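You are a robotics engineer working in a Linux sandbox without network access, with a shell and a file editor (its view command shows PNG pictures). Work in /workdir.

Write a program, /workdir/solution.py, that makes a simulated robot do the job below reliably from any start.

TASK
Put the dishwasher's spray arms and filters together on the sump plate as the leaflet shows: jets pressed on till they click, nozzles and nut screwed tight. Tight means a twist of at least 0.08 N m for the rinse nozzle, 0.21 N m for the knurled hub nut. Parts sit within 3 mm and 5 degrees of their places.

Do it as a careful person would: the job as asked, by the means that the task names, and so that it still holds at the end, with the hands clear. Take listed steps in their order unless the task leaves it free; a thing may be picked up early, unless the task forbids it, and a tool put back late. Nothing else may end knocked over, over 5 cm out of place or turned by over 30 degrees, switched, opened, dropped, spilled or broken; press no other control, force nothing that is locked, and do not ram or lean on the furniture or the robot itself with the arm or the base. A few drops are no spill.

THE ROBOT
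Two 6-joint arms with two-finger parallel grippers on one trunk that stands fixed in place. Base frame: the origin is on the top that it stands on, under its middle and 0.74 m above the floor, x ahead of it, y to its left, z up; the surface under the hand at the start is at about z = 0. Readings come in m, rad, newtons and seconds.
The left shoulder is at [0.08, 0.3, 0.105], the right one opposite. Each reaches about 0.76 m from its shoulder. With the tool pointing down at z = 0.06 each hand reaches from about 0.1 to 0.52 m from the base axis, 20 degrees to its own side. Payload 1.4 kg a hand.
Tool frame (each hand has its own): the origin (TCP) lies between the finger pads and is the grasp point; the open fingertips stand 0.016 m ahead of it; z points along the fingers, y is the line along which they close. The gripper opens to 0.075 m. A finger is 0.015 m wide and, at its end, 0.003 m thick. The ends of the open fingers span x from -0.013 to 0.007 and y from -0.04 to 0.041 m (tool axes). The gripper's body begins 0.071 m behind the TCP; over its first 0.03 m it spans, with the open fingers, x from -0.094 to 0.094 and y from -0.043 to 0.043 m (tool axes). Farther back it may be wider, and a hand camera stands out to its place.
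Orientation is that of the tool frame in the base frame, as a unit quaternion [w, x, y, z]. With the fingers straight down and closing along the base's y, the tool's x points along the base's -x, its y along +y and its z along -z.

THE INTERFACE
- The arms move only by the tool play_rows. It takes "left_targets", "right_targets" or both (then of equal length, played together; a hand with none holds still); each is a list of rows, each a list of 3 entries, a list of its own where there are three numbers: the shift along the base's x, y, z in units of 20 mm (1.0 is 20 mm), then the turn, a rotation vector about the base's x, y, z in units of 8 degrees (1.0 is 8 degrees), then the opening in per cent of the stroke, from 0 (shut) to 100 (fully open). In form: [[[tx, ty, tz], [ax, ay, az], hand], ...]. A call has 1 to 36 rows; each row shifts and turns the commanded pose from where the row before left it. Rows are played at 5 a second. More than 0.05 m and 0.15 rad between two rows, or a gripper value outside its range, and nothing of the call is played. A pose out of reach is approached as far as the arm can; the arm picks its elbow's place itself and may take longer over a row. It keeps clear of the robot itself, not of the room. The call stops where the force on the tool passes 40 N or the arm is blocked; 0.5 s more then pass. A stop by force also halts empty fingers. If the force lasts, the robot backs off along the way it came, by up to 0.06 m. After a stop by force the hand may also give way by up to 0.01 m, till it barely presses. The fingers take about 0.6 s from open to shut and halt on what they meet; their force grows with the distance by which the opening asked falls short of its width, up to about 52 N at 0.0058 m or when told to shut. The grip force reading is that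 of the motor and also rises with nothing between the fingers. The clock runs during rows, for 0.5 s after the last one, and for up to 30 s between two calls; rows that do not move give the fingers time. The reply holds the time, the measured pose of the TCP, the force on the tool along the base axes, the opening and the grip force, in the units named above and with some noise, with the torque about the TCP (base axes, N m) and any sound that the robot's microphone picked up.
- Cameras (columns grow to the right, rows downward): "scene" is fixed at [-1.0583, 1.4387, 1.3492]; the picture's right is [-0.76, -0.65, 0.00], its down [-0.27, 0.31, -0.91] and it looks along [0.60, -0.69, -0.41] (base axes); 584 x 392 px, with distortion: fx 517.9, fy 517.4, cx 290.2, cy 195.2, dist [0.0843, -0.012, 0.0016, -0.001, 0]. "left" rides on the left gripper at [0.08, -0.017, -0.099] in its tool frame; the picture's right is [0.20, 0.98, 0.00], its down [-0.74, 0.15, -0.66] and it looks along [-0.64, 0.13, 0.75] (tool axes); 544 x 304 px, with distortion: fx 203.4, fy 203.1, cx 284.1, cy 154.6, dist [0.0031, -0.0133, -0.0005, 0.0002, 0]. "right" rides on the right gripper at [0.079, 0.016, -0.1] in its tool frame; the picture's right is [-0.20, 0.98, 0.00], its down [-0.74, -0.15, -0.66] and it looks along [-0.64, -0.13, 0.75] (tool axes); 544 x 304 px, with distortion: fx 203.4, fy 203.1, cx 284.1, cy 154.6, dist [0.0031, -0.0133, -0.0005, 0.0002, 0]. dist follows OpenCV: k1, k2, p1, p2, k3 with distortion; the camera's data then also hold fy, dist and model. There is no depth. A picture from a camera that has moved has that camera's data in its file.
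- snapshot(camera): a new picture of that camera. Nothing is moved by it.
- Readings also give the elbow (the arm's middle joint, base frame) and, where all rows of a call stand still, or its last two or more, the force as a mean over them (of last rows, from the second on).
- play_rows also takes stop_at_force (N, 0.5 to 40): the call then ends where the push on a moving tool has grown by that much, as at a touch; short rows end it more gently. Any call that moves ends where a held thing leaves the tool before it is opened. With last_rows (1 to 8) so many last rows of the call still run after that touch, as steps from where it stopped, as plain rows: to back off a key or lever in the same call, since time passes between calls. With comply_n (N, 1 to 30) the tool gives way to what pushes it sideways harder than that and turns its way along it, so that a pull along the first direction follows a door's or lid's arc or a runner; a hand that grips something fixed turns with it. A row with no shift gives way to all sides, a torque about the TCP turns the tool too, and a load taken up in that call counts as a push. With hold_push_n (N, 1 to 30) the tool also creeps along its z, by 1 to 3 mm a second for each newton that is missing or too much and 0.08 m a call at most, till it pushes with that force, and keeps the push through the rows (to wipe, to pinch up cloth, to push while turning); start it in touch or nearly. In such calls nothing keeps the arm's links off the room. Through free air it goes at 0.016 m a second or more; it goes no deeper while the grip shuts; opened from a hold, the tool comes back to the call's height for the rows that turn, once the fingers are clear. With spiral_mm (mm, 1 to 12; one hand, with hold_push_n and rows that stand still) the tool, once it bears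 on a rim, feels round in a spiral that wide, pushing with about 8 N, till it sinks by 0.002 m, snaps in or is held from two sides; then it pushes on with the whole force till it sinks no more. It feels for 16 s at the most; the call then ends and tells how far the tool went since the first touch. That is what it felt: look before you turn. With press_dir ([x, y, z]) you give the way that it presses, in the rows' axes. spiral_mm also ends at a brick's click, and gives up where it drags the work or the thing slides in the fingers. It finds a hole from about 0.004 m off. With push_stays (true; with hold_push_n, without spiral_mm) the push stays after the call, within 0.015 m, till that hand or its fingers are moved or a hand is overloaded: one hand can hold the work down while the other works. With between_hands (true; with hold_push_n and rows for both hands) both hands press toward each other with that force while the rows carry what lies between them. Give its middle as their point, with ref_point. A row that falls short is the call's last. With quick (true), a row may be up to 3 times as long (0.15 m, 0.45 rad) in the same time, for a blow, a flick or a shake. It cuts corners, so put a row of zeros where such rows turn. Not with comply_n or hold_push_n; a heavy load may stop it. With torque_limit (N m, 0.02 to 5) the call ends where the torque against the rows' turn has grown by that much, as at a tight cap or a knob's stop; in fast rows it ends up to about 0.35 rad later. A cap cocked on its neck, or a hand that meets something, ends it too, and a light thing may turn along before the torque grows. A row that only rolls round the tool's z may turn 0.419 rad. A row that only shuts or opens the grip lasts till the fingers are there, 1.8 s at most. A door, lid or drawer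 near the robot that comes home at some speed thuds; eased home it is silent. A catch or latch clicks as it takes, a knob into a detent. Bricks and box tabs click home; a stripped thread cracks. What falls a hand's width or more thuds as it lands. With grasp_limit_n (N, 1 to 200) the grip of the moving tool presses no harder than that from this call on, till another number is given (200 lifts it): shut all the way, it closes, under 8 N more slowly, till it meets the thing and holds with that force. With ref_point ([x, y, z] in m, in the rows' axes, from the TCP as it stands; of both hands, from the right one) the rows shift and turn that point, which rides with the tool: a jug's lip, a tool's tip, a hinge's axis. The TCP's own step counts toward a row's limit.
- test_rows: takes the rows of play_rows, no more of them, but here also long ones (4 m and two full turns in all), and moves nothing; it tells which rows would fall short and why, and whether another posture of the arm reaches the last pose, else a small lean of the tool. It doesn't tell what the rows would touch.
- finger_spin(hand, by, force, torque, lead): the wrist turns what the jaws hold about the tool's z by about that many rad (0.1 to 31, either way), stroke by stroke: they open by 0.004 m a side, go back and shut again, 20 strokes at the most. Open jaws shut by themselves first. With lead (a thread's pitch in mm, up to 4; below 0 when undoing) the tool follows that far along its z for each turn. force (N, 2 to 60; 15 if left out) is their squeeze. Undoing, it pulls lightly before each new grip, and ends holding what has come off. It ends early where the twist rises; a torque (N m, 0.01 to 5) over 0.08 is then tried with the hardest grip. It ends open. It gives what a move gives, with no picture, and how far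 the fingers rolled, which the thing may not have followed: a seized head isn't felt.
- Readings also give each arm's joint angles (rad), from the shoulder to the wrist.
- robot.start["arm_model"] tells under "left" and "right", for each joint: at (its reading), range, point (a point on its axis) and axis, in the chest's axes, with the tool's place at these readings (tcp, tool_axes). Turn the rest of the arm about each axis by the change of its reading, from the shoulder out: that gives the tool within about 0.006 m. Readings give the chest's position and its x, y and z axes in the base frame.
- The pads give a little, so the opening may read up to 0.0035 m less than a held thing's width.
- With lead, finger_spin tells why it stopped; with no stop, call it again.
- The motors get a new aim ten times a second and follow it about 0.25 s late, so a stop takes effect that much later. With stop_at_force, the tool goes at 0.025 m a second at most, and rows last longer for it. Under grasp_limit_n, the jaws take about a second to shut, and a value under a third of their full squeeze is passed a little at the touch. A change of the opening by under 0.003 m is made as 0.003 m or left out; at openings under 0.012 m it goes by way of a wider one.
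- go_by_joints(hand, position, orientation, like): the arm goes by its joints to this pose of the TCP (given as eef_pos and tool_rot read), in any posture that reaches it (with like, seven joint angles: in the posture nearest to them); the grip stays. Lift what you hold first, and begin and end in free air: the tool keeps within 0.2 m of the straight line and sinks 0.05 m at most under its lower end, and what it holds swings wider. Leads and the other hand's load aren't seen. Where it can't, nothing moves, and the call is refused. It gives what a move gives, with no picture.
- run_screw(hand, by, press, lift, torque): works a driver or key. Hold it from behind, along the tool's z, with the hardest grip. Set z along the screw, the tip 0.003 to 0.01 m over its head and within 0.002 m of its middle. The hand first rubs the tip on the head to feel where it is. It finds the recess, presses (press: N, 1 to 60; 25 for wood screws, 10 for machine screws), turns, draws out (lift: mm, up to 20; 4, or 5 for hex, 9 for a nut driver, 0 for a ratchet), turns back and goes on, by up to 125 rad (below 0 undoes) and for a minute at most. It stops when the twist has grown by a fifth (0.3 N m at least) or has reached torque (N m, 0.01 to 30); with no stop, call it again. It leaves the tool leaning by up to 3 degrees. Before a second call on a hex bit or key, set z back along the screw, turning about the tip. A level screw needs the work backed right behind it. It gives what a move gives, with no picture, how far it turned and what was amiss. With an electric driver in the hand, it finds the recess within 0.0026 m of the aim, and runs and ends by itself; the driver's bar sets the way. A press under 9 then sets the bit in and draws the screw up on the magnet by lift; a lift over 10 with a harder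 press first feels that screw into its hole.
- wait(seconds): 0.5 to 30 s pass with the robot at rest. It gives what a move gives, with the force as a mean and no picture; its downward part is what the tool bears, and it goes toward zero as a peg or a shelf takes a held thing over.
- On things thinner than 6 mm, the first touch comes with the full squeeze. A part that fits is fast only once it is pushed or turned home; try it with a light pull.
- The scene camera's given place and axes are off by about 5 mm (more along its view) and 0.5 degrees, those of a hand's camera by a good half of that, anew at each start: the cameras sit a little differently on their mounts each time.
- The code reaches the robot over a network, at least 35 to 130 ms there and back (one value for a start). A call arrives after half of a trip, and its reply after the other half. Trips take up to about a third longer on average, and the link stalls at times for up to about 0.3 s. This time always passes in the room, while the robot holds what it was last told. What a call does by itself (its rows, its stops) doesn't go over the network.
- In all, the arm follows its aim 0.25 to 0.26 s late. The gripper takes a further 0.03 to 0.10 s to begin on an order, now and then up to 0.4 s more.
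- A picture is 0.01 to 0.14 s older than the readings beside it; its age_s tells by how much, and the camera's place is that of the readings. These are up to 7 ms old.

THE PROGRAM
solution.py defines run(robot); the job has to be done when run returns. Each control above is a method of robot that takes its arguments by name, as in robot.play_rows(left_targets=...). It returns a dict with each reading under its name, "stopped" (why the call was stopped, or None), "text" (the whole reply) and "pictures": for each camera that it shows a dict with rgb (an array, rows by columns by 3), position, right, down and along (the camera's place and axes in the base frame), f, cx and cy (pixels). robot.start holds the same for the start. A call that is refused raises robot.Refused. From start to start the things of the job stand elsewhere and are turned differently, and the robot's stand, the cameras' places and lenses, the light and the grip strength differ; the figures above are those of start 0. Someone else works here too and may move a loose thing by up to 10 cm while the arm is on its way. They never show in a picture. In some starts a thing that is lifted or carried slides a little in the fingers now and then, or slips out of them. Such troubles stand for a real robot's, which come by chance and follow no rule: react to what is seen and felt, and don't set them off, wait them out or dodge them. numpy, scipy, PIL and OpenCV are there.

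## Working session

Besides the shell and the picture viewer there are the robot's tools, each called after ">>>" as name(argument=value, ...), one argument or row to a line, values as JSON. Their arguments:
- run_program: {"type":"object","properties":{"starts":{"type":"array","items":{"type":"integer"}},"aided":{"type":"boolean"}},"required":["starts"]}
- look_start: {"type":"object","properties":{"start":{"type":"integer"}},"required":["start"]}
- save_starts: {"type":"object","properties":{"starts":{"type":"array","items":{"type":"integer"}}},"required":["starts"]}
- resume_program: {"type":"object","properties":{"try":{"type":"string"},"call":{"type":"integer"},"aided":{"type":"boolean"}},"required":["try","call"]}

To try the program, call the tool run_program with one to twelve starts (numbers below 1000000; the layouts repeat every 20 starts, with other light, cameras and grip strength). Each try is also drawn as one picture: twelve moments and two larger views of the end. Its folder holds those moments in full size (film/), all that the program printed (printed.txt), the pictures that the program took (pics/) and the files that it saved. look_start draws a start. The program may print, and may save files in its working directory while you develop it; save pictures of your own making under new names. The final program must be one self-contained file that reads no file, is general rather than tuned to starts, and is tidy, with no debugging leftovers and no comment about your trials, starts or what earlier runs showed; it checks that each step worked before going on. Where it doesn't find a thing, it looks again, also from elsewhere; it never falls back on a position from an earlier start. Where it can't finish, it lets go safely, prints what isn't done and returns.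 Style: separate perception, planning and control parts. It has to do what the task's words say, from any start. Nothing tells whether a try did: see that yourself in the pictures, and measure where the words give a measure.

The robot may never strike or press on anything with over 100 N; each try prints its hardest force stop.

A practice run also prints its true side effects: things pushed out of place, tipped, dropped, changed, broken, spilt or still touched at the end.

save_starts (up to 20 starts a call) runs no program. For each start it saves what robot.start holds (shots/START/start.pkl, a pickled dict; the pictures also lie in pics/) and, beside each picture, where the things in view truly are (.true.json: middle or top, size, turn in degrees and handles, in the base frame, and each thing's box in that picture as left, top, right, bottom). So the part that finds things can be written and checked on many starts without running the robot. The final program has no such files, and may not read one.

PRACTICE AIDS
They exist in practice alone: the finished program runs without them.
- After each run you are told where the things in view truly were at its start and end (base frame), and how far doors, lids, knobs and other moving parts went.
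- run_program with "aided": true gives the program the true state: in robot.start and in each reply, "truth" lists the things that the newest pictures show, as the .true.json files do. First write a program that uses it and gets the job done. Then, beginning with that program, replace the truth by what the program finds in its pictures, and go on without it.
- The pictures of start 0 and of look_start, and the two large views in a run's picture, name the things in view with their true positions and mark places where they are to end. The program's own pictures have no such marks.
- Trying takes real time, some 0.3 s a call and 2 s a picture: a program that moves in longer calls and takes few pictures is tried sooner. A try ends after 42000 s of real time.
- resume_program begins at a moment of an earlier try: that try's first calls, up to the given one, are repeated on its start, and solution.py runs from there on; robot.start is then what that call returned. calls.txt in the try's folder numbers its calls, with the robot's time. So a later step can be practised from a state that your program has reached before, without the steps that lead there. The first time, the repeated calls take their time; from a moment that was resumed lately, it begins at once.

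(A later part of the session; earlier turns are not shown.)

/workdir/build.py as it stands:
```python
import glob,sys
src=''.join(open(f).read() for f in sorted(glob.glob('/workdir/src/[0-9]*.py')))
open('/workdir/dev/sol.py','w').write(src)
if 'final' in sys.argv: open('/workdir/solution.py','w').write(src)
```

```bash
cd /workdir && ls && cat solution.py && wc -l src/* && cat dev/wrap.py
```

```text
build.py
dev
pics
runs
shots
solution.py
src
start0
tmp
import sys; sys.path.insert(0,'/workdir/dev')
from wrap import harness
def run(robot): harness(robot)
  100 src/10_geometry.py
   69 src/15_kinematics.py
  238 src/20_shapes.py
   98 src/30_picture.py
  330 src/40_scene.py
  173 src/50_finder.py
  213 src/60_planner.py
  177 src/70_control.py
  101 src/80_station.py
  244 src/85_fitting.py
  157 src/90_job.py
 1900 total
"""dev harness: runs sol.run with tracing"""
import sys; sys.path.insert(0,'/workdir/dev')
import dbg
from dbg import *
import sol, traceback, os
def harness(robot,resume=None,body=None):
    rec=Rec(robot); out=open('trace.txt','w'); looks=[]; t0=time.process_time()
    call=lambda: rec.first+len(rec.log)-1
    def now():
        for n,k,r in rec.log[::-1]:
            if 't' in r: return r['t']
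    def say(*a): print('[%d %.0fs]'%(call(),now()),*a,file=out,flush=True)
    dbg.say=say
    def truth(thing):
        for n,k,r in rec.log[:-3:-1]:
            T=[t for t in r.get('truth',[]) if t['name']==thing.shape.name]
            if T:
                t=min(T,key=lambda t:length(np.array(t['centre'][:2])*1e3-thing.place[:2]))
                return '(true %s z%s yaw %s tilt %s)'%(np.array(t['centre'][:2])*1e3,np.array(t['foot_top_z'])*1e3,t['yaw'],t['tilt'])
        return ''
    def patch(cls,name,after=None,before=None):
        f0=getattr(cls,name)
        def f(self,*a,**k):
            if before: before(self,*a,**k)
            try: r=f0(self,*a,**k)
            except Trouble as e:
                if not getattr(e,'said',0) and not isinstance(e,Snug): say('  TROUBLE in',name,':',e); e.said=1
                raise
            if after: after(self,r,*a,**k)
            return r
        setattr(cls,name,f)
    def note(sc,r,pic,hand,*a,**k):
        if looks and looks[-1][0]==call(): looks.pop()
        looks.append((call(),hand.side,hand.camera.pose(),hand.tool.pose(),hand.gap,[(t.shape.name,t.pose(),t.fit,t.seen) for t in sc.things]))
    patch(Scene,'observe',note)
    st={}
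    def rb(sc,pic,hand,thing,*a,**k): st['r']=(thing.pose(),thing.fit)
    def ra(sc,r,pic,hand,thing,*a,**k):
        note(sc,r,pic,hand)
        if thing.fit!=st['r'][1]: say('  reconsidered',thing.shape.name,'%.2f->%.2f'%(st['r'][1],thing.fit),untwist(inverse(st['r'][0])@thing.pose())*[1,1,1,57,57,57])
    patch(Scene,'reconsider',ra,rb)
    def heard(l,r,*a,**k):
        s=[x[:150] for x in sounds(l.reply) if x and 'torque grew' not in x]
        if s: say('  robot:',s)
    patch(Link,'play',heard)
    F=lambda f:'fit %.2f/%.2f on %.2f/%.2f'%(f.part.fit,f.part.seen,f.seat.on.fit,f.seat.on.seen)
    rel=lambda f:untwist(inverse(f.seat.pose())@f.part.pose())*[1,1,1,57,57,57]
    patch(Station,'find_base',lambda s,r,arm,thing,*a,**k:say('base',arm.side,thing.shape.name,thing.place,'%.2f'%thing.fit))
    patch(sol,'identify',lambda sc,r,views,things:say('identify',len(views),'views:',' '.join('%s(%d,%d)'%(t.shape.name.split()[-1][:3],*t.place[:2]) if t in sc.things else t.shape.name+' MISSING' for t in things)))
    patch(Fitting,'__init__',lambda f,r,*a:say(' plan',f.plan.side,'cost %.1f lean %.0f take %.0f fit %.0f'%(f.plan.cost,f.plan.lean/DEG,wrap(f.plan.taking)/DEG,wrap(f.plan.fitting)/DEG),'from',f.part.place.round()))
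    patch(Fitting,'_check_part',lambda f,r:st.setdefault('c',[]).append('%.2f/%.2f'%(f.part.fit,f.part.seen)))
    patch(Fitting,'take',lambda f,r:say(' took',st.pop('c',0),'gap %.1f'%f.arm.hand.gap,'fit %.2f'%f.part.fit,'in hand',transform(inverse(f.arm.tool),f.part.place)))
    patch(Fitting,'_lower',lambda f,r,aim:say(' lowered',r,rel(f)[:3],truth(f.part)),lambda f,aim:say(' aim',np.array(aim)[:2],'at',rel(f)[:5],F(f),truth(f.part),truth(f.seat.on)))
    patch(Fitting,'_feel_round',None,lambda f,rise,aim:say('  feel round at',rise,'rise %.1f'%f.rise))
    def recall(sc,m):
        if sys._getframe(2).f_code.co_name=='_caught': f=sys._getframe(2).f_locals['self']; say('  seen rise %.1f'%f.rise,F(f))
    patch(Scene,'recall',None,recall)
    patch(Fitting,'press',lambda f,r:say(' pressed',st.get('F'),truth(f.part)))
    patch(Arm,'follow',lambda a,r,goals,force=0,*x,**k:st.update(F=max(force,st.get('F',0))))
    patch(Fitting,'_stroke',lambda f,r,t:st.setdefault('s',[]).append('%d/%.2f/%.0f'%(f._angle/DEG,f.arm.twist,f.arm.hand.gap)))
    patch(Fitting,'screw',lambda f,r:say(' tight %.2f'%r,'after %.0f'%(f.seat.turned/DEG),' '.join(st.pop('s',[])),truth(f.part)))
    patch(Fitting,'confirm',lambda f,r:say(' placed',rel(f),F(f),'support',untwist(f.seat.on.local)[3:]/DEG,truth(f.part)))
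    for n in ('insert','put_back','let_go'): patch(Fitting,n)
    def step(job,seat):
        st.clear(); n=save_state(job,rec) if not os.path.exists('state_%d.pkl'%call()) else call()
        say('STEP',job.seats.index(seat),seat.shape.name,'cpu %.0f'%(time.process_time()-t0))
    patch(Job,'fill',None,step)
    patch(Job,'nudge',lambda j,r,seat,plan:say(' nudged to %.1f'%(j.misalignment(seat)/DEG),'fit %.2f'%seat.part.fit,truth(seat.part)),lambda j,seat,plan:say(' nudge',seat.shape.name,'%.1f'%(j.misalignment(seat)/DEG),plan.side,'lean %.0f'%(plan.lean/DEG)))
    patch(Job,'inspect',lambda j,r:say('inspected',[round(j.misalignment(s)/DEG,1) for s in j.spray_seats],' '.join('%.2f'%s.part.fit for s in j.seats)))
    patch(Job,'align'); patch(Station,'go')
    try:
        if resume:
            job=load_state(*resume,rec); job.station.link.robot=rec
            if body: return body(job)
            def assemble(self):
                self.seats_all=self.seats
                Station.survey=lambda *a:None; f0=Job.persist
                Job.persist=lambda s,step,seat: None if seat.done and step==s.fill or (step==s.align and s.seats[11 if seat.shape is WASH_ARM else 17].done and not s.seats[-1].done) else f0(s,step,seat)
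                a0(self)
            a0=Job.assemble; Job.assemble=assemble; sol.Job=lambda robot:job
        sol.run(rec)
    except Exception: say('CRASH',traceback.format_exc()); raise
    finally:
        say('END cpu %.0f'%(time.process_time()-t0)); rec.save(); pickle.dump(looks,open('looks.pkl','wb'))
```

```bash
cd /workdir && cat src/80_station.py src/85_fitting.py
```

```text
# ======================================================================== the job: looking and getting about

SHIFTED = spread((6, 6, 0), (0, 0, 4))          # how far a thing may have been pushed on the table
SWUNG = spread((.3, .3, .7), (.7, 3, 5))        # how far a spray arm may have tipped and turned on the spindle
TIPPED = spread((1, .5, 1), (.5, 4, 1))         # how far it may give way under a part
SLID = spread((3, .1, 3), (.3, 5, .3))          # how far a part may have slid between the pads


class Station:
    """The two arms, and what they know of the things on the table."""

    MIDDLE = np.array([310., 0, 0])     # of the table between the two arms

    def __init__(self, robot):
        self.scene = Scene(robot.start)
        self.link, self.planner = Link(robot, self.scene), Planner(self.scene)
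        self.arms = {side: Arm(self.link, side) for side in self.scene.hands}
        for side, hand in self.scene.hands.items():
            self.scene.observe(Picture(robot.start['pictures'][side]), hand)

    def go(self, arm, goal):
        posture, margin = arm.hand.posture_for(goal)
        if margin < 0:
            raise Trouble('the %s arm cannot reach far enough' % arm.side)
        arm.travel(self.planner.path(arm.hand, posture))
        if length(arm.tool[:3, 3] - goal[:3, 3]) > 20:
            raise Trouble('the %s arm did not get to its goal' % arm.side)

    def park(self, arm):
        outward = np.sign(arm.kinematics.base[1])
        goal = tool_pose(arm.kinematics.base + [120, 150 * outward, 95], 50 * DEG * outward, 20 * DEG)
        if length(arm.tool[:3, 3] - goal[:3, 3]) > 30:
            self.go(arm, goal)

    def use(self, side):
        """One arm, once the other is out of its way."""
        self.park(self.arms['left' if side == 'right' else 'right'])
        return self.arms[side]

    def look(self, arm, attempts=1):
        picture = self.link.picture(arm.side)
        self.scene.observe(picture, arm.hand, attempts)
        return picture

    def shows(self, picture, arm, thing, deviation):
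        """Whether the picture bears out that the thing is in its place, or within the deviation of it."""
        if thing.fit < .27:
            self.scene.reconsider(picture, arm.hand, thing, deviation)
        return thing.fit > .17

    def tour(self, arm, point):
        """Pictures of a point, from one side after another."""
        if arm.opening:
            arm.open(arm.STROKE)
        for goal in self.planner.views(arm.hand, point):
            try:
                self.go(arm, goal)
            except Trouble:
                continue
            yield self.link.picture(arm.side)

    def find_base(self, arm, thing, centre, radius, unmoved=False):
        """Finds the plate or a tray, and checks it from a second side."""
        tour = self.tour(arm, centre)
        if not any(anchor(View(picture, arm.hand, centre, radius), thing, unmoved) for picture in islice(tour, 6)):
            raise Trouble('the %s is not to be found' % thing.shape.name)
        for picture in islice(tour, 1):
            self.scene.observe(picture, arm.hand, 2)

    def _views(self, centre, radius, count):
        arm, views = self.use('left' if centre[1] > 0 else 'right'), []
        for picture in islice(self.tour(arm, centre), count):
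            self.scene.observe(picture, arm.hand, 2)
            views.append(View(picture, arm.hand, centre, radius))
        return views

    def seek(self, things, spots, radius=130):
        """Looks for missing things around these spots first, and then all over the table."""
        elsewhere = [np.array([x, y, 0.]) for x in (220, 400) for y in range(-540, 541, 180)]
        elsewhere.sort(key=lambda point: length(np.array(spots) - point).min())
        for centres, radius, count in [(spots, radius, 4)] + [([point], 130, 3) for point in elsewhere]:
            views = [view for centre in centres for view in self._views(centre * [1, 1, 0], radius, count)]
            identify(self.scene, views, things)
            things = [thing for thing in things if thing not in self.scene.things]
            if not things:
                return
        raise Trouble('not to be found: ' + ', '.join(thing.shape.name for thing in things))

    def survey(self, plate, parts):
        """Finds the plate, the tray on either side of it, and the parts."""
        trays = []
        for side, outward in (('left', 1), ('right', -1)):
            arm = self.use(side)
            self.find_base(arm, plate, plate.place if trays else self.MIDDLE, 200, unmoved=bool(trays))
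            trays.insert(0, Thing(self.scene, TRAY))
            self.find_base(arm, trays[0], plate.place + [0, 310 * outward, 0], 150)
        self.seek(parts, [tray.place for tray in trays], 200)
        across = trays[1].place - trays[0].place
        self.planner.keep_out = LEAFLET, upright(*trays[0].place + across / 2, np.arctan2(-across[0], across[1]))


# ======================================================================== the job: fitting one part

class Moved(Trouble):
    """The plate is not where it was."""


class Fitting:
    """One hand takes one part, brings it to its seat and fastens it there."""

    AIMS = [(0, 0, 0)] * 2 + [(np.cos(angle), np.sin(angle), 0) for angle in np.arange(5) * 144 * DEG]

    def __init__(self, station, plan, seat):
        self.station, self.scene, self.arm = station, station.scene, station.use(plan.side)
        self.plan, self.part, self.seat, self.grip = plan, plan.part, seat, GRIPS[seat.shape]
        self.on_arm = seat.on.shape is not PLATE
        self.clicks, self.taken_at = station.link.clicks, None

    @property
    def rise(self):
        """How far above its seat the part is."""
        return transform(inverse(self.seat.pose()), self.part.place)[2]

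    @property
    def held(self):
        return self.part.parent is self.arm.hand.tool

    def _grasping(self, heading, rise=0.):
        return shifted(self.grip.tools(self.part.pose(), heading, self.plan.lean), rise * UP)

    def _holding(self, rise, aim=(0, 0, 0)):
        """The tool's pose at which the part that it holds stands over its seat."""
        where = self.seat.pose() @ upright(*np.add(aim, rise * UP))
        turn = self.plan.fitting + self.seat.swing - heading_of(where @ inverse(self.part.local))
        long = self.part.shape.reach > 50
        return where @ upright(yaw=turn - long * wrap(turn, np.pi)) @ inverse(self.part.local)

    def _look_at_seat(self):
        picture, support = self.station.look(self.arm), self.seat.on
        if not self.station.shows(picture, self.arm, support, 2 * SWUNG if self.on_arm else SHIFTED):
            raise Moved('the %s is not where it was' % support.shape.name)
        return picture

    def _check_part(self):
        """Makes sure that the part, and what stands around it, is where it was."""
        picture = self._look_at_seat() if self.part is self.seat.part else self.station.look(self.arm)
        near = [thing for thing in self.scene.things if thing.parent is None and thing.shape not in FLOORS
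                and thing.seen > .75 and length(thing.place - self.part.place) < 110 and thing.fit < .1]
        for thing in dict.fromkeys([self.part] + near):
            if not self.station.shows(picture, self.arm, thing, SHIFTED):
                self.scene.lose(thing)
                raise Trouble('the %s is not where it was' % thing.shape.name)

    def _shut(self):
        self.arm.shut()
        if not -3 < self.arm.hand.gap - self.grip.width < 2.5:
            raise Trouble('the fingers did not get hold of the %s' % self.part.shape.name)

    def take(self):
        arm, part = self.arm, self.part
        turn = self.plan.taking - yaw_of(part.pose())

        def grasp(rise=0.):
            return self._grasping(yaw_of(part.pose()) + turn if self.grip.period else self.plan.taking, rise)

        arm.open(self.grip.opening)
        self.station.go(arm, grasp(30))
        self._check_part()
        if self.station.planner.clearance(arm.hand, grasp()[None], self.grip.opening, [part])[0] < -.5:
            raise Trouble('there is no room to take the %s' % part.shape.name)
        above = part.shape.height - self.grip.tips + 5
        arm.glide(grasp(above))
        self._check_part()
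        arm.settle(grasp(above), 1.2, 3)
        if arm.glide(grasp())[2] > 7:
            raise Trouble('the fingers met something beside the %s' % part.shape.name)
        arm.settle(grasp(), .8, 4)
        self._shut()
        self.scene.loosen(part, spread((1, 1, 0), (0, 0, 3 * bool(self.grip.period))))
        self.station.look(arm)
        self.scene.reparent(part, arm.hand.tool)
        self.taken_at = arm.tool

    def _check_approach(self):
        """Makes sure of the seat, and of how the part sits in the fingers."""
        if self.arm.hand.gap < self.grip.width - 4:
            raise Trouble('the %s slipped out of the fingers' % self.part.shape.name)
        self.scene.reconsider(self._look_at_seat(), self.arm.hand, self.part, SLID, inverse(self.part.local) @ pose(place=PAD))

    def _caught(self, aim):
        """Whether the part has stayed above where it was lowered to."""
        if not self.on_arm:
            return self.rise > aim + 5.5 + 2 * (aim < 0)
        before = self.scene.remember()
        self.scene.loosen(self.seat.on, TIPPED)
        self.station.look(self.arm, 2)
        rise = self.rise
        self.scene.recall(before)
        return rise > 5.2

    def _feel_round(self, rise, aim):
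        angles = np.linspace(0, 4 * np.pi, 21)[1:]
        circle = np.minimum(angles / 3, 2.2)[:, None] * np.c_[np.cos(angles), np.sin(angles), 0 * angles]
        self.arm.follow([self._holding(rise, aim + step) for step in [*circle, circle[-1] / 2, np.zeros(3)]])

    def _lower(self, aim):
        """Lowers the part as far as it goes, feeling round where it catches. Returns whether it got down."""
        rise = self.seat.entry + 3
        while rise > self.seat.low:
            rise = max(rise - 12, self.seat.low)
            self.arm.glide(self._holding(rise, aim), 3., free=False)
            if self.part.shape is NUT:
                self._feel_round(rise, aim)
            elif self._caught(rise):
                self._feel_round(rise, aim)
                if self._caught(rise):
                    return False
        return True

    def insert(self):
        arm, seat = self.arm, self.seat
        arm.lift(28)
        self.station.go(arm, self._holding(seat.entry + 12))
        self._check_approach()
        for aim in self.AIMS:
            arm.glide(self._holding(seat.entry + 3, aim))
            for _ in range(1 + (seat.shape is NOZZLE)):
                self.station.look(arm)
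                arm.settle(self._holding(seat.entry + 3, aim), tries=5)
            if self._lower(aim):
                break
            arm.glide(self._holding(seat.entry + 5, aim), 3., free=False)
            self.scene.loosen(seat.on, SWUNG if self.on_arm else SHIFTED / 8)
            self._check_approach()
            if self.rise < 5.2:
                arm.glide(shifted(arm.tool, (self.rise - seat.entry - 5) * UP), 3., free=False)
                break
        else:
            raise Trouble('the %s does not go onto its seat' % seat.shape.name)
        seat.part = self.part

    def press(self):
        """Presses a jet on until it clicks. The hand follows the wash arm, which tips under the push."""
        arm, level, support = self.arm, self._holding(self.seat.rest), self.seat.on.pose()
        outward = np.sign(self.seat.local[0, 3])
        tipped = turned(level, transform(support, [12 * outward, 0, 8.5]), 5.5 * DEG * outward * support[:3, 1])
        arm.glide(tipped, 3., free=False)
        drift = np.zeros(3)
        for force in range(6, 37, 3):
            drift = drift * [1, 1, 0] + (transform(arm.tool, PAD) - transform(tipped, PAD)) * [-.5, -.5, 1]
            arm.follow([shifted(tipped, drift)], force)
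            if self.station.link.clicks > self.clicks:
                break
        for share in (.5, 0):
            arm.follow([shifted(tipped, drift)], share * force)
        arm.glide(level, 4., free=False)
        arm.settle(level, .8, 2, free=False)
        if self.station.link.clicks == self.clicks:
            raise Trouble('the wash jet did not click')

    def _arc(self, start, end, step):
        """The tool's poses as it turns about the part, between two angles from the middle of its swing."""
        return [self._grasping(self.plan.fitting + angle)
                for angle in np.linspace(start, end, int(abs(end - start) / step) + 2)[1:]]

    @property
    def _angle(self):
        return wrap(heading_of(self.arm.tool) - self.plan.fitting)

    def _stroke(self, thread):
        """Turns the part through one swing of the hand, and returns the twist if it has come tight."""
        try:
            self.arm.follow(self._arc(self._angle, -thread.SWING, 7.5 * DEG), thread.push, torque_limit=thread.snug)
        except Snug:
            for goal in self._arc(self._angle, -thread.SWING - 2 * DEG, thread.step):
                self.arm.follow([goal], thread.push)
                if self.arm.twist > thread.tight:
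                    twist = self.arm.twist
                    self.arm.relax()
                    return twist
        return None

    def screw(self):
        """Screws the part on stroke by stroke until it is tight, and returns the twist that it took."""
        arm, seat, thread = self.arm, self.seat, THREADS[self.part.shape]
        while seat.turned < 1.5 * thread.turn:
            self._settle_on_seat(seat.rest * max(1 - seat.turned / thread.turn, 0))
            start, twist = self._angle, self._stroke(thread)
            seat.turned += start - self._angle
            if twist:
                self._settle_on_seat(0)
                return twist
            arm.open(self.grip.width + 9)
            arm.follow(self._arc(self._angle, thread.SWING, 8 * DEG), free=True)
            self.scene.loosen(seat.on, SWUNG / 2 if self.on_arm else SHIFTED / 20)
            self._look_at_seat()
            arm.settle(self._grasping(self.plan.fitting + thread.SWING), 1.2, 2)
            self._shut()
        raise Trouble('the %s does not come tight' % seat.shape.name)

    def _settle_on_seat(self, rise):
        """From now on the part is taken to ride on its seat."""
        yaw = yaw_of(inverse(self.seat.pose()) @ self.part.pose())
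        turn = 2 if self.part.shape.reach > 50 else 20 * bool(self.part.shape.period)
        self.scene.put(self.part, self.seat.on, self.seat.local @ upright(z=rise, yaw=yaw), spread((.3, .3, .5), (.7, .7, turn)))

    def let_go(self):
        """Opens the fingers and lifts them clear."""
        self.arm.relax()
        self.arm.open(max(self.grip.width + 9, self.arm.opening))
        if self.part is self.seat.part:
            if self.held:
                self._settle_on_seat(0)
            self.scene.loosen(self.seat.on, SWUNG if self.on_arm else SHIFTED / 12)
            self.arm.lift(max(self.seat.entry + 8 - max(self.seat.low, 0), 25))
        else:
            if self.held:
                self.scene.lose(self.part)
            self.arm.lift(28)

    def confirm(self):
        """Makes sure that the part sits in its place."""
        picture = self.station.look(self.arm, 2)
        if self.part.shape not in (JET, *THREADS):
            self.scene.reconsider(picture, self.arm.hand, self.part, spread((2, 2, 5), (4, 4, 4)))
            miss = inverse(self.seat.pose()) @ self.part.pose()
            if length(miss[:3, 3]) > 3.5 or tilt_of(miss) > 7 * DEG:
                self.seat.part = None
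                self.scene.reparent(self.part, None)
                raise Trouble('the %s does not sit right' % self.part.shape.name)

    def put_back(self):
        """Sets a part that has not got onto its seat down where it came from."""
        arm, part = self.arm, self.part
        if self.held and part is not self.seat.part:
            arm.shut()
            if arm.hand.gap > self.grip.width - 4:
                if length(part.place[:2] - self.seat.pose()[:2, 3]) < 15:
                    arm.lift(max(self.seat.entry + 12 - self.rise, 0))
                self.station.go(arm, shifted(self.taken_at, 28 * UP))
                arm.glide(shifted(self.taken_at, -UP), 4., free=False)
                self.scene.stand(part, upright(*self.scene.floor(part.place), yaw_of(part.pose())),
                                 spread((1.5, 1.5, .3), (.1, .1, 3)), arm.hand.tool)
```

```bash
cd /workdir && cat src/90_job.py src/70_control.py
```

```text
# ======================================================================== the job: the leaflet's steps

def leaflet(plate, wash_arm, rinse_arm):
    """The seats, in the order of the leaflet's steps. Nozzles go on so that the rinse arm stays balanced."""
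    def on_spindle(shape, z, yaw=0., **more):
        return Seat(shape, plate, upright(0, 0, z, yaw), SPINDLE_TOP - z, **more)

    return [*(Seat(CUP, plate, upright(*place, 8), 12) for place in SEATS),
            Seat(PIPE, plate, upright(*SOCKET, 8), 19),
            on_spindle(BUSH, 52, low=8),
            on_spindle(WASH_ARM, 64, 90 * DEG),
            *(Seat(JET, wash_arm, upright(side * x, 0, 17.6), 8, rest=1, low=1.5) for side in (1, -1) for x in JET_STUDS),
            on_spindle(SLEEVE, 82),
            on_spindle(RINSE_ARM, 106, 35 * DEG),
            *(Seat(NOZZLE, rinse_arm, upright(side * x, 0, 13.7), 8, rest=2, low=1.5)
              for x in NOZZLE_STUDS for side in (1, -1)),
            on_spindle(COLLAR, 121),
            on_spindle(NUT, 129, rest=8, low=3)]


class Job:
    TRIES = 5

    def __init__(self, robot):
        self.station = Station(robot)
        self.scene, self.planner = self.station.scene, self.station.planner
        self.plate, wash_arm, rinse_arm = (Thing(self.scene, shape) for shape in (PLATE, WASH_ARM, RINSE_ARM))
        self.seats = leaflet(self.plate, wash_arm, rinse_arm)
        self.parts = [{WASH_ARM: wash_arm, RINSE_ARM: rinse_arm}.get(seat.shape) or Thing(self.scene, seat.shape)
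                      for seat in self.seats]
        self.spray_seats = [seat for seat in self.seats if seat.shape in (WASH_ARM, RINSE_ARM)]

    def persist(self, step, seat):
        """Tries a step until it works; before each new try, what has gone missing is found again."""
        for tries_left in reversed(range(self.TRIES)):
            try:
                self.find_missing()
                return step(seat)
            except Trouble as trouble:
                if not tries_left:
                    raise
                print('Trying again, because %s.' % trouble)
                if isinstance(trouble, Moved):
                    side = 'left' if self.plate.place[1] > 0 else 'right'
                    self.station.find_base(self.station.use(side), self.plate, self.plate.place, 130)

    def find_missing(self):
        for part in self.parts:
            if part not in self.scene.things:
                for seat in self.seats:
                    if seat.part is part:
                        seat.part, seat.turned = None, 0.
                self.station.seek([part], [part.place])

    def fill(self, seat):
        """Brings a part to the seat, unless one is on it already, and fastens it."""
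        seated = [other.part for other in self.seats]
        parts = [seat.part] if seat.part else [part for part in self.parts if part.shape is seat.shape and part not in seated]
        plans = self.planner.plans(parts, seat)
        if not plans:
            raise Trouble('no hand can bring a %s to its seat' % seat.shape.name)
        fitting = Fitting(self.station, plans[0], seat)
        try:
            fitting.take()
            if not seat.part:
                fitting.insert()
            if seat.shape is JET:
                fitting.press()
            elif seat.shape in THREADS:
                print('The %s is tight at %.2f N m.' % (seat.shape.name, fitting.screw()))
        except Trouble:
            fitting.put_back()
            raise
        finally:
            fitting.let_go()
        fitting.confirm()
        seat.done = True

    def misalignment(self, seat):
        return wrap(yaw_of(seat.local) - yaw_of(seat.part.local), np.pi)

    def align(self, seat):
        """Turns a spray arm until it points as the leaflet shows, with the fingers loosely around its last part."""
        ends = sorted((other for other in self.seats if other.on is seat.part), key=lambda end: -abs(end.local[0, 3]))[:2]
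        for _ in range(4):
            if abs(self.misalignment(seat)) < 1.5 * DEG:
                return
            plans = self.planner.nudges(ends, seat.part.place, np.clip(self.misalignment(seat), -20 * DEG, 20 * DEG))
            if not plans:
                break
            self.nudge(seat, plans[0])
        if abs(self.misalignment(seat)) > 3 * DEG:
            raise Trouble('the %s does not point the right way' % seat.shape.name)

    def nudge(self, seat, plan):
        arm, grip, cage = self.station.use(plan.side), GRIPS[plan.part.shape], 2 * plan.part.shape.reach + 2

        def around(rise=0.):
            return shifted(grip.tools(plan.part.pose(), plan.taking, plan.lean), rise * UP)

        arm.open(grip.opening)
        self.station.go(arm, around(30))
        self.station.shows(self.station.look(arm), arm, seat.part, 2 * SWUNG)
        arm.glide(around(20))
        self.station.look(arm)
        arm.glide(around(2))
        arm.settle(around(2), .8, 3)
        arm.open(cage)
        angle = np.clip(self.misalignment(seat), -20 * DEG, 20 * DEG)
        play = np.sign(angle) * (cage - grip.width) / 2.5 / abs(plan.part.local[0, 3])
        arm.follow([turned(around(2), seat.part.place, turn * UP)
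                    for turn in np.linspace(0, angle + play, int(abs(angle) / DEG) + 4)[1:]])
        arm.open(grip.opening)
        seat.part.local = seat.part.local @ upright(yaw=angle)
        self.scene.loosen(seat.part, SWUNG / 2)
        arm.lift(25)
        self.station.look(arm, 2)

    def inspect(self):
        """Looks the work over from both sides, and notes how the spray arms point."""
        for side in self.station.arms:
            arm = self.station.use(side)
            for picture in islice(self.station.tour(arm, self.plate.place + 60 * UP), 2):
                self.scene.observe(picture, arm.hand, 2)
                for seat in self.spray_seats:
                    self.scene.reconsider(picture, arm.hand, seat.part, 2 * SWUNG)

    def assemble(self):
        self.station.survey(self.plate, self.parts)
        for seat in self.seats:
            if seat.shape in (SLEEVE, COLLAR):
                self.persist(self.align, self.spray_seats[seat.shape is COLLAR])
            self.persist(self.fill, seat)
        self.inspect()
        for seat in self.spray_seats:
            self.persist(self.align, seat)

    def withdraw(self):
        """Takes both hands clear of the work."""
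        for arm in self.station.arms.values():
            try:
                self.station.park(arm)
            except Trouble as trouble:
                print('A hand stays where it is, because %s.' % trouble)


def run(robot):
    job = Job(robot)
    try:
        job.assemble()
        print('Everything is fitted.')
    except Trouble as trouble:
        print('Stopped, because %s.' % trouble)
        print('Not done:', ', '.join(seat.shape.name for seat in job.seats if not seat.done) or 'pointing the spray arms')
    job.withdraw()


# ======================================================================== control

class Link:
    """The robot's interface. Every reading that comes back is passed on to the scene."""

    def __init__(self, robot, scene):
        self.robot, self.scene, self.reply, self.clicks = robot, scene, None, 0
        self._take(robot.start)

    def _take(self, reply):
        self.reply = reply
        self.clicks += 'heard: snap' in reply['text']
        for side, hand in self.scene.hands.items():
            hand.follow(hand.kinematics.read(reply, side), 1000 * reply[side + '_finger_gap'])

    def play(self, side, rows, **options):
        """Plays rows on one arm, and returns why they were cut short, if they were."""
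        try:
            self._take(self.robot.play_rows(**{side + '_targets': rows}, **options))
        except self.robot.Refused as refusal:
            return 'was refused: %s' % refusal
        return self.reply['stopped']

    def picture(self, side):
        return Picture(self.robot.snapshot(camera=side)['pictures'][side])


class Snug(Trouble):
    """A turn ended early because the twist against it rose."""


class Friction:
    """Learns how far each joint trails its command, and how far the command lies from where it is thought to."""

    def __init__(self):
        self.lags = np.array([4.5, 7, 6, 4, 4, 4]) / 1000
        self.covariance = np.diag(np.r_[spread(2, .3), np.full(6, 1.5e-3)] ** 2)

    def expect(self, posture, commands):
        """Where the joints come to rest, and which way each last slid."""
        ways = np.zeros(6)
        for command in commands:
            reached = posture.clip(command - self.lags, command + self.lags)
            ways, posture = np.where(reached == posture, ways, np.sign(reached - posture)), reached
        return posture, ways

    def doubt(self, deviation):
        self.covariance += np.diag(np.r_[deviation, np.full(6, 1.5e-4)] ** 2)

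    def learn(self, jacobian, ways, miss):
        """Takes in by how much the joints missed, and returns the error of the commanded pose."""
        rows = np.hstack([np.linalg.inv(jacobian), -np.diag(ways)]) * np.abs(ways)[:, None]
        expected = rows @ self.covariance @ rows.T + np.eye(6) * 1.8e-3 ** 2
        surprise = max(1, (miss * np.abs(ways)) @ np.linalg.solve(expected, miss * np.abs(ways)) / 16)
        gain = self.covariance @ rows.T @ np.linalg.inv(expected) / surprise
        self.covariance -= gain @ rows @ self.covariance
        change = gain @ miss
        self.lags = (self.lags + change[6:]).clip(.001, .016)
        return change[:3], change[3:6]


class Arm:
    """Moves one soft arm, leading each joint by as much as its friction holds it back."""

    STIFFNESS = np.array([80, 80, 80, 10, 10, 10]) * 1000     # in newton millimetres a radian
    STROKE = 75.

    def __init__(self, link, side):
        self.link, self.side, self.hand = link, side, link.scene.hands[side]
        self.kinematics, self.friction = self.hand.kinematics, Friction()
        self.command, self.opening = self.kinematics.tool(self.posture), self.STROKE

    @property
    def posture(self):
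        return self.hand.joints.posture

    @property
    def tool(self):
        return self.hand.tool.pose()

    @property
    def twist(self):
        """The torque against turning clockwise about the upright axis, in newton metres."""
        return self.link.reply[self.side + '_torque'][2]

    def _send(self, commands, **options):
        """Plays a row, or as many as it takes, for each commanded pose."""
        rows = []
        for command in commands:
            shift, turn = difference(command, self.command)
            count = int(max(length(shift) / 48, length(turn) / .145)) + 1
            rows += count * [[(shift / count / 20).tolist(), (turn / count / (8 * DEG)).tolist(),
                              self.opening / self.STROKE * 100]]
            self.command = command
        for first in range(0, len(rows), 36):
            stop = self.link.play(self.side, rows[first:first + 36], **options)
            if stop:
                self.command = self.kinematics.tool(self.posture)
                self.friction.doubt(spread(3, .5))
                raise (Snug if 'torque grew' in stop else Trouble)('the %s arm %s' % (self.side, stop))

    def play(self, postures, free=True, **options):
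        """Commands these postures, and returns how far the tool ends from where friction alone would leave it."""
        expected, ways = self.friction.expect(self.posture, postures)
        self.friction.doubt(spread(1, .1) * np.sqrt(.02 + length(expected - self.posture)))
        self._send(list(self.kinematics.tool(np.array(postures))), **options)
        reached = self.kinematics.tool(self.posture)
        if free:
            jacobian = self.kinematics.jacobian(self.posture, reached[:3, 3])
            self.command = moved(self.command, *self.friction.learn(jacobian, ways, self.posture - expected))
        return reached[:3, 3] - self.kinematics.tool(expected)[:3, 3]

    def _led(self, posture, start):
        return posture + self.friction.lags * np.clip((posture - start) / .0015, -1, 1)

    def travel(self, postures, stride=35.):
        """Passes through the postures and eases into the last."""
        commands = [self.posture]
        for posture in postures:
            start, end = commands[-1], self._led(posture, commands[-1])
            tools = self.kinematics.tool(np.linspace(start, end, 9))
            shift = length(np.diff(tools[:, :3, 3], axis=0)).max() * 8
            turn = length(rotation_vector(tools[1:, :3, :3] @ np.swapaxes(tools[:-1, :3, :3], 1, 2))).max() * 8
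            commands += list(np.linspace(start, end, int(max(shift / stride, turn / .125)) + 2)[1:])
        last, before = commands.pop(), commands[-1]
        self.play(commands[1:] + [before + share * (last - before) for share in (.65, .92, 1)])

    def posture_for(self, goal):
        posture, margin = self.hand.posture_for(goal, self.posture)
        if margin < 0:
            raise Trouble('the %s arm cannot reach far enough' % self.side)
        return posture

    def follow(self, goals, force=0., free=False, **options):
        """Takes the tool through these poses, a row for each, while its pads push down with the force."""
        postures = [self.posture] + [self.posture_for(goal) for goal in goals]
        commands = []
        for i, posture in enumerate(postures[1:]):
            true = posture + self.hand.joints.offsets
            jacobian = self.kinematics.jacobian(true, transform(self.kinematics.tool(true), PAD))
            commands.append(self._led(posture, postures[max(0, i - 2)]) - force * jacobian[2] / self.STIFFNESS)
        return self.play(commands + commands[-1:], free, **options)

    def glide(self, goal, stride=8., free=True, **options):
        """Moves the tool straight to the goal; returns the miss as `play` does."""
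        start = self.tool
        shift, turn = difference(goal, start)
        shares = np.linspace(0, 1, int(max(length(shift) / stride, length(turn) / .1)) + 2)[1:]
        return self.follow([moved(start, share * shift, share * turn) for share in shares], free=free, **options)

    def settle(self, goal, tolerance=.4, tries=6, free=True):
        """Brings the pads to within the tolerance of the goal, sideways, and about twice that in height."""
        for _ in range(tries):
            miss = transform(self.tool, PAD) - transform(goal, PAD)
            if length(miss * [1, 1, .4]) < tolerance and length(difference(goal, self.tool)[1]) < 1.5 * tolerance * DEG:
                break
            self.glide(goal, free=free)

    def open(self, gap):
        self.opening = min(gap, self.STROKE)
        self._send([self.command] * 2)

    def shut(self):
        self.opening = 0.
        self._send([self.command] * 3)

    def relax(self):
        """Stops pressing on whatever the tool touches."""
        self.glide(self.tool, free=False)

    def lift(self, height):
        """Rises straight up by the height, or by as much of it as the arm can reach."""
        goals = np.array([shifted(self.tool, share * height * UP) for share in (1, .8, .6, .4, .2, 0)])
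        margins = self.hand.posture_for(goals, np.tile(self.posture, (len(goals), 1)))[1]
        self.glide(goals[np.argmax(margins > DEG / 2)], 12., free=False)
```

```bash
cd /workdir && python3 build.py && ls runs | tail -5 && cat dev/dbg.py
```

```text
020_start17
020_start2
020_start6
020_start8
020_start9
import sys; sys.path.insert(0,'/workdir/dev'); sys.path.insert(0,'/workdir/tmp')
import pickle, time
from sol import *
np.set_printoptions(suppress=True,linewidth=200,precision=2)
SH={s.name:s for s in (PLATE,CUP,PIPE,BUSH,WASH_ARM,SLEEVE,RINSE_ARM,COLLAR,NUT,JET,NOZZLE)}
def overlay(scene,pic,hand,things=None,s=3,crop=None):
    im=cv2.resize(pic.rgb[:,:,::-1].astype('u1'),None,fx=s,fy=s,interpolation=cv2.INTER_CUBIC)
    for t,si in scene._sights(pic,hand,scene.things if things is None else things,np.zeros(scene.size)).items():
        for p in pic.project(si.points): cv2.circle(im,tuple(np.round(((p+.5)*s-.5)*16).astype(int)),12,(0,0,255),-1,cv2.LINE_AA,4)
    if crop: im=im[crop[1]*s:crop[3]*s,crop[0]*s:crop[2]*s]
    return im
def truth_pose(t):
    c=np.array(t['centre'])*1e3; s=SH[t['name']]
    return upright(c[0],c[1],t['foot_top_z'][0]*1e3,np.radians(t['yaw']+(90 if s is PLATE else 0)))
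def feed(scene,r):
    for h,H in scene.hands.items(): H.follow(H.kinematics.read(r,h),1e3*r[h+'_finger_gap'])
class Rec:
    def __init__(s,robot):
        s.robot=robot; s.start=robot.start; s.log=[('start',{},s.strip(robot.start))]; s.Refused=robot.Refused
    def strip(s,r):
        r=dict(r); r['pictures']={k:{a:b for a,b in v.items() if a!='rgb'} for k,v in r.get('pictures',{}).items()}; return r
    def __getattr__(s,n):
        def f(**k):
            r=getattr(s.robot,n)(**k); s.log.append((n,k,s.strip(r))); return r
        return f
    def save(s): pickle.dump(s.log,open('log.pkl','wb'))
def load_log(run,start=None):
    import glob
    d=glob.glob(f'/workdir/runs/{int(run):03d}_start'+('*' if start is None else str(start)))[0]; log=pickle.load(open(d+'/log.pkl','rb'))
    files=sorted(f for f in glob.glob(d+'/pics/*.png') if '/000_' not in f); k=0
    snaps=[x for x in log[1:] if x[2]['pictures']]; files=[f for f in files if 'scene' not in f]
    for h,p in log[0][2]['pictures'].items(): p['file']=f'{d}/pics/000_{h}.png'
    for x,f in zip(snaps[::-1],files[::-1]):
        for h,p in x[2]['pictures'].items(): p['file']=f; assert h in f,(h,f)
    return log
def with_rgb(r):
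    r=dict(r); r['pictures']={h:{**p,'rgb':cv2.imread(p['file'])[:,:,::-1]} for h,p in r['pictures'].items()}; return r
def all_truth(n):
    import json,glob
    return json.load(open(f'/workdir/shots/{n}/pics/000_scene.true.json'))['things']
def union_truth(n):
    import json
    out=[]
    for c in ('scene','left','right'):
        for t in json.load(open(f'/workdir/shots/{n%20}/pics/000_{c}.true.json'))['things']:
            if t['name'] in SH and not any(u['name']==t['name'] and np.allclose(u['centre'],t['centre'],atol=.004) for u in out): out.append(t)
    return out
def truth_scene(sc,n):
    for t in union_truth(n):
        s=SH[t['name']]; sc.things.append(Thing(sc,s,None,truth_pose(t),spread((1,1,.2),(.1,.1,1 if s.period else .01))))
    for t in sc.things:
        if t.shape is PLATE: return t
def seats_of(plate,wash,rinse):
    S=[Seat(CUP,plate,upright(*a,PLATE_FLOOR),13) for a in SEATS]+[Seat(PIPE,plate,upright(*SOCKET,PLATE_FLOOR),20)]
    def ring(s,z,yaw=0): return Seat(s,plate,upright(0,0,z,yaw),SPINDLE_TOP-z)
    S+=[ring(BUSH,52),ring(WASH_ARM,64,90*DEG)]
    S+=[Seat(JET,wash,upright(k*x,0,17),8) for k in (1,-1) for x in JET_STUDS]
    S+=[ring(SLEEVE,81),ring(RINSE_ARM,105,35*DEG)]
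    S+=[Seat(NOZZLE,rinse,upright(k*x,0,14),8) for k in (1,-1) for x in NOZZLE_STUDS]
    return S+[ring(COLLAR,121),ring(NUT,129)]
def tell(job,thing,ref=None):
    """estimate vs truth of the nearest thing of that name in the last reply"""
    T=[t for t in job.link.robot.log[-1][2].get('truth',[]) if t['name']==thing.shape.name]
    if not T: return 'no truth'
    t=min(T,key=lambda t:length(np.array(t['centre'][:2])*1e3-thing.place[:2]))
    return 'true %s z%s yaw %s tilt %s'%(np.array(t['centre'][:2])*1e3,np.array(t['foot_top_z'])*1e3,t['yaw'],t['tilt'])
def sounds(r):
    known=('t:','left_','right_','chest','head','left joints','right joints')
    return [l for l in r['text'].split('\n') if not l.startswith(known)]
import sol as _sol
_G={id(v):k for k,v in vars(_sol).items() if isinstance(v,(Shape,))}
class _P(pickle.Pickler):
    def persistent_id(s,o):
        if isinstance(o,Rec): return 'rec'
        if isinstance(o,Shape): return _G.get(id(o))
def save_state(state,rec,name=None):
    n=rec.first+len(rec.log)-1
    _P(open('state_%d.pkl'%n,'wb')).dump(state); return n
def load_state(run,n,rec):
    import glob
    class U(pickle.Unpickler):
        def persistent_load(s,k): return rec if k=='rec' else getattr(_sol,k)
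    if rec: rec.first=n
    return U(open(glob.glob('/workdir/runs/%03d_*/state_%d.pkl'%(run,n))[0],'rb')).load()
Rec.first=0
def trace_looks():
    look0=Job.look
    def look(job,arm,*a,**k):
        p=look0(job,arm,*a,**k); rec=job.link.robot; sc=job.scene
        cv2.imwrite('o%03d.jpg'%(rec.first+len(rec.log)-1),overlay(sc,p,arm.hand,sc.things+[arm.hand.fingers],2)[::-1,::-1]); return p
    Job.look=look
def replay(run,start=None):
    """yields (index,name,args,reply,picture or None)"""
    import glob,os
    d=glob.glob('/workdir/runs/%03d_start%s'%(run,'*' if start is None else start))[0]; log=pickle.load(open(d+'/log.pkl','rb'))
    files=sorted((f for f in glob.glob(d+'/pics/*.png') if '/000_' not in f and 'scene' not in f),key=lambda f:int(os.path.basename(f).split('_')[0]))
    n=sum(x[0]=='snapshot' for x in log); files=iter(files[len(files)-n:])
    for i,(name,k,r) in enumerate(log):
        yield i,name,k,r,(Picture({**r['pictures'][k['camera']],'rgb':cv2.imread(next(files))[:,:,::-1]}) if name=='snapshot' else None)
def tray_truth(n):
    T=union_truth(n); out={}
    for side,nom,ref in (('left',(350,290),(450,345)),('right',(350,-330),(445,-335))):
        c=[t for t in T if t['name']=='filter cup' and (t['centre'][1]>0)==(side=='left')][0]
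        out[side]=np.array(c['centre'][:2])*1e3+(rotation([0,0,np.radians(c['yaw']+90)])[:2,:2]@(np.array(nom)-ref))
    return out
def first_scene(run,s):
    import glob
    d=glob.glob('/workdir/runs/%03d_start%d'%(run,s))[0]; st=pickle.load(open(d+'/log.pkl','rb'))[0][2]
    st['pictures']={h:{**p,'rgb':cv2.imread(f'{d}/pics/000_{h}.png')[:,:,::-1]} for h,p in st['pictures'].items()}
    sc=Scene(st); feed(sc,st)
    for h,H in sc.hands.items(): sc.observe(Picture(st['pictures'][h]),H,[H.fingers])
    return sc
```

>>> run_program(
  starts=[0,1],
  aided=true,
)

```text
start 0: the program ran to its end; ended at 1844 s after 1101 calls; force stops 0; side effects: none; picture: runs/021_start0/film.png
truly, at the start (base frame, m): sump plate middle [0.335, -0.058, 0.07], turned -91.0 degrees; filter cup middle [0.45, 0.295, 0.025], turned -90.0 degrees; filter cup middle [0.445, -0.385, 0.025], turned -90.0 degrees; overflow pipe middle [0.445, -0.452, 0.051], turned -90.0 degrees; bearing bush middle [0.388, 0.318, 0.01], turned -90.0 degrees; wash arm middle [0.35, 0.178, 0.017], turned 0.0 degrees; spacer sleeve middle [0.388, 0.258, 0.016], turned -90.0 degrees; rinse arm middle [0.35, -0.315, 0.015], turned 0.0 degrees; top collar middle [0.36, -0.392, 0.008], turned -90.0 degrees; knurled hub nut middle [0.36, -0.454, 0.012], turned -90.0 degrees; wash jet middle [0.288, 0.32, 0.013], turned -90.0 degrees; wash jet middle [0.334, 0.32, 0.013], turned -90.0 degrees; wash jet middle [0.334, 0.265, 0.013], turned -90.0 degrees; rinse nozzle middle [0.245, -0.392, 0.013], turned -90.0 degrees; rinse nozzle middle [0.245, -0.452, 0.013], turned -90.0 degrees; rinse nozzle middle [0.3, -0.392, 0.013], turned -90.0 degrees
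truly, at the end (base frame, m): sump plate middle [0.335, -0.058, 0.07], turned -91.0 degrees; filter cup middle [0.3, 0.014, 0.029], turned -30.0 degrees; wash arm middle [0.335, -0.058, 0.077], turned -93.0 degrees; rinse arm middle [0.335, -0.057, 0.117], turned -54.0 degrees; top collar middle [0.36, -0.392, 0.008], turned -90.0 degrees; knurled hub nut middle [0.36, -0.454, 0.012], turned -90.0 degrees; rinse nozzle middle [0.3, -0.452, 0.013], turned -90.0 degrees; rinse parts tray middle [0.35, -0.38, 0.009], turned -90.0 degrees; wash parts tray middle [0.35, 0.24, 0.006], turned -90.0 degrees
Trying again, because the wash jet is not where it was.
The rinse nozzle is tight at 0.31 N m.
The rinse nozzle is tight at 0.24 N m.
Trying again, because the fingers did not get hold of the rinse nozzle.
Trying again, because the rinse nozzle is not where it was.
Trying again, because not to be found: rinse nozzle.
Trying again, because not to be found: rinse nozzle.
Stopped, because not to be found: rinse nozzle.
Not done: rinse nozzle, rinse nozzle, top collar, knurled hub nut

start 1: the program ran to its end; ended at 1777 s after 1073 calls; force stops 0; side effects: none; picture: runs/021_start1/film.png
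truly, at the start (base frame, m): sump plate middle [0.32, -0.02, 0.07], turned -90.0 degrees; filter cup middle [0.45, 0.345, 0.025], turned -90.0 degrees; filter cup middle [0.445, -0.335, 0.025], turned -90.0 degrees; overflow pipe middle [0.445, -0.402, 0.051], turned -90.0 degrees; bearing bush middle [0.388, 0.368, 0.01], turned -90.0 degrees; wash arm middle [0.35, 0.228, 0.017], turned 0.0 degrees; spacer sleeve middle [0.377, 0.276, 0.016], turned 1.0 degrees; rinse arm middle [0.35, -0.265, 0.015], turned 0.0 degrees; top collar middle [0.342, -0.317, 0.008], turned -54.0 degrees; knurled hub nut middle [0.36, -0.404, 0.012], turned -90.0 degrees; wash jet middle [0.242, 0.37, 0.013], turned -90.0 degrees; wash jet middle [0.242, 0.315, 0.013], turned -90.0 degrees; wash jet middle [0.288, 0.37, 0.013], turned -90.0 degrees; wash jet middle [0.288, 0.315, 0.013], turned -90.0 degrees; wash jet middle [0.334, 0.37, 0.013], turned -90.0 degrees; wash jet middle [0.334, 0.315, 0.013], turned -90.0 degrees
truly, at the end (base frame, m): sump plate middle [0.32, -0.02, 0.07], turned -90.0 degrees; filter cup middle [0.284, 0.053, 0.029], turned -102.0 degrees; filter cup middle [0.284, -0.093, 0.029], turned -88.0 degrees; overflow pipe middle [0.376, -0.152, 0.055], turned -50.0 degrees; wash arm middle [0.32, -0.02, 0.077], turned -91.0 degrees; spacer sleeve middle [0.32, -0.02, 0.094], turned -90.0 degrees; rinse arm middle [0.32, -0.02, 0.117], turned -51.0 degrees; top collar middle [0.39, -0.357, 0.008], turned -50.0 degrees; knurled hub nut middle [0.36, -0.404, 0.012], turned -90.0 degrees; wash jet middle [0.322, 0.058, 0.09], turned 173.0 degrees; wash jet middle [0.318, -0.098, 0.09], turned -174.0 degrees; wash jet middle [0.319, -0.065, 0.09], turned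 -145.0 degrees; wash jet middle [0.318, -0.131, 0.09], turned -164.0 degrees; wash jet middle [0.322, 0.091, 0.09], turned -119.0 degrees; rinse nozzle middle [0.245, -0.342, 0.013], turned -90.0 degrees; rinse nozzle middle [0.284, 0.025, 0.128], turned 29.0 degrees
Trying again, because the top collar is not where it was.
The rinse nozzle is tight at 0.25 N m.
The rinse nozzle is tight at 0.28 N m.
Trying again, because the fingers did not get hold of the rinse nozzle.
Trying again, because the rinse nozzle is not where it was.
Trying again, because not to be found: rinse nozzle.
Trying again, because not to be found: rinse nozzle.
Stopped, because not to be found: rinse nozzle.
Not done: rinse nozzle, rinse nozzle, top collar, knurled hub nut
```

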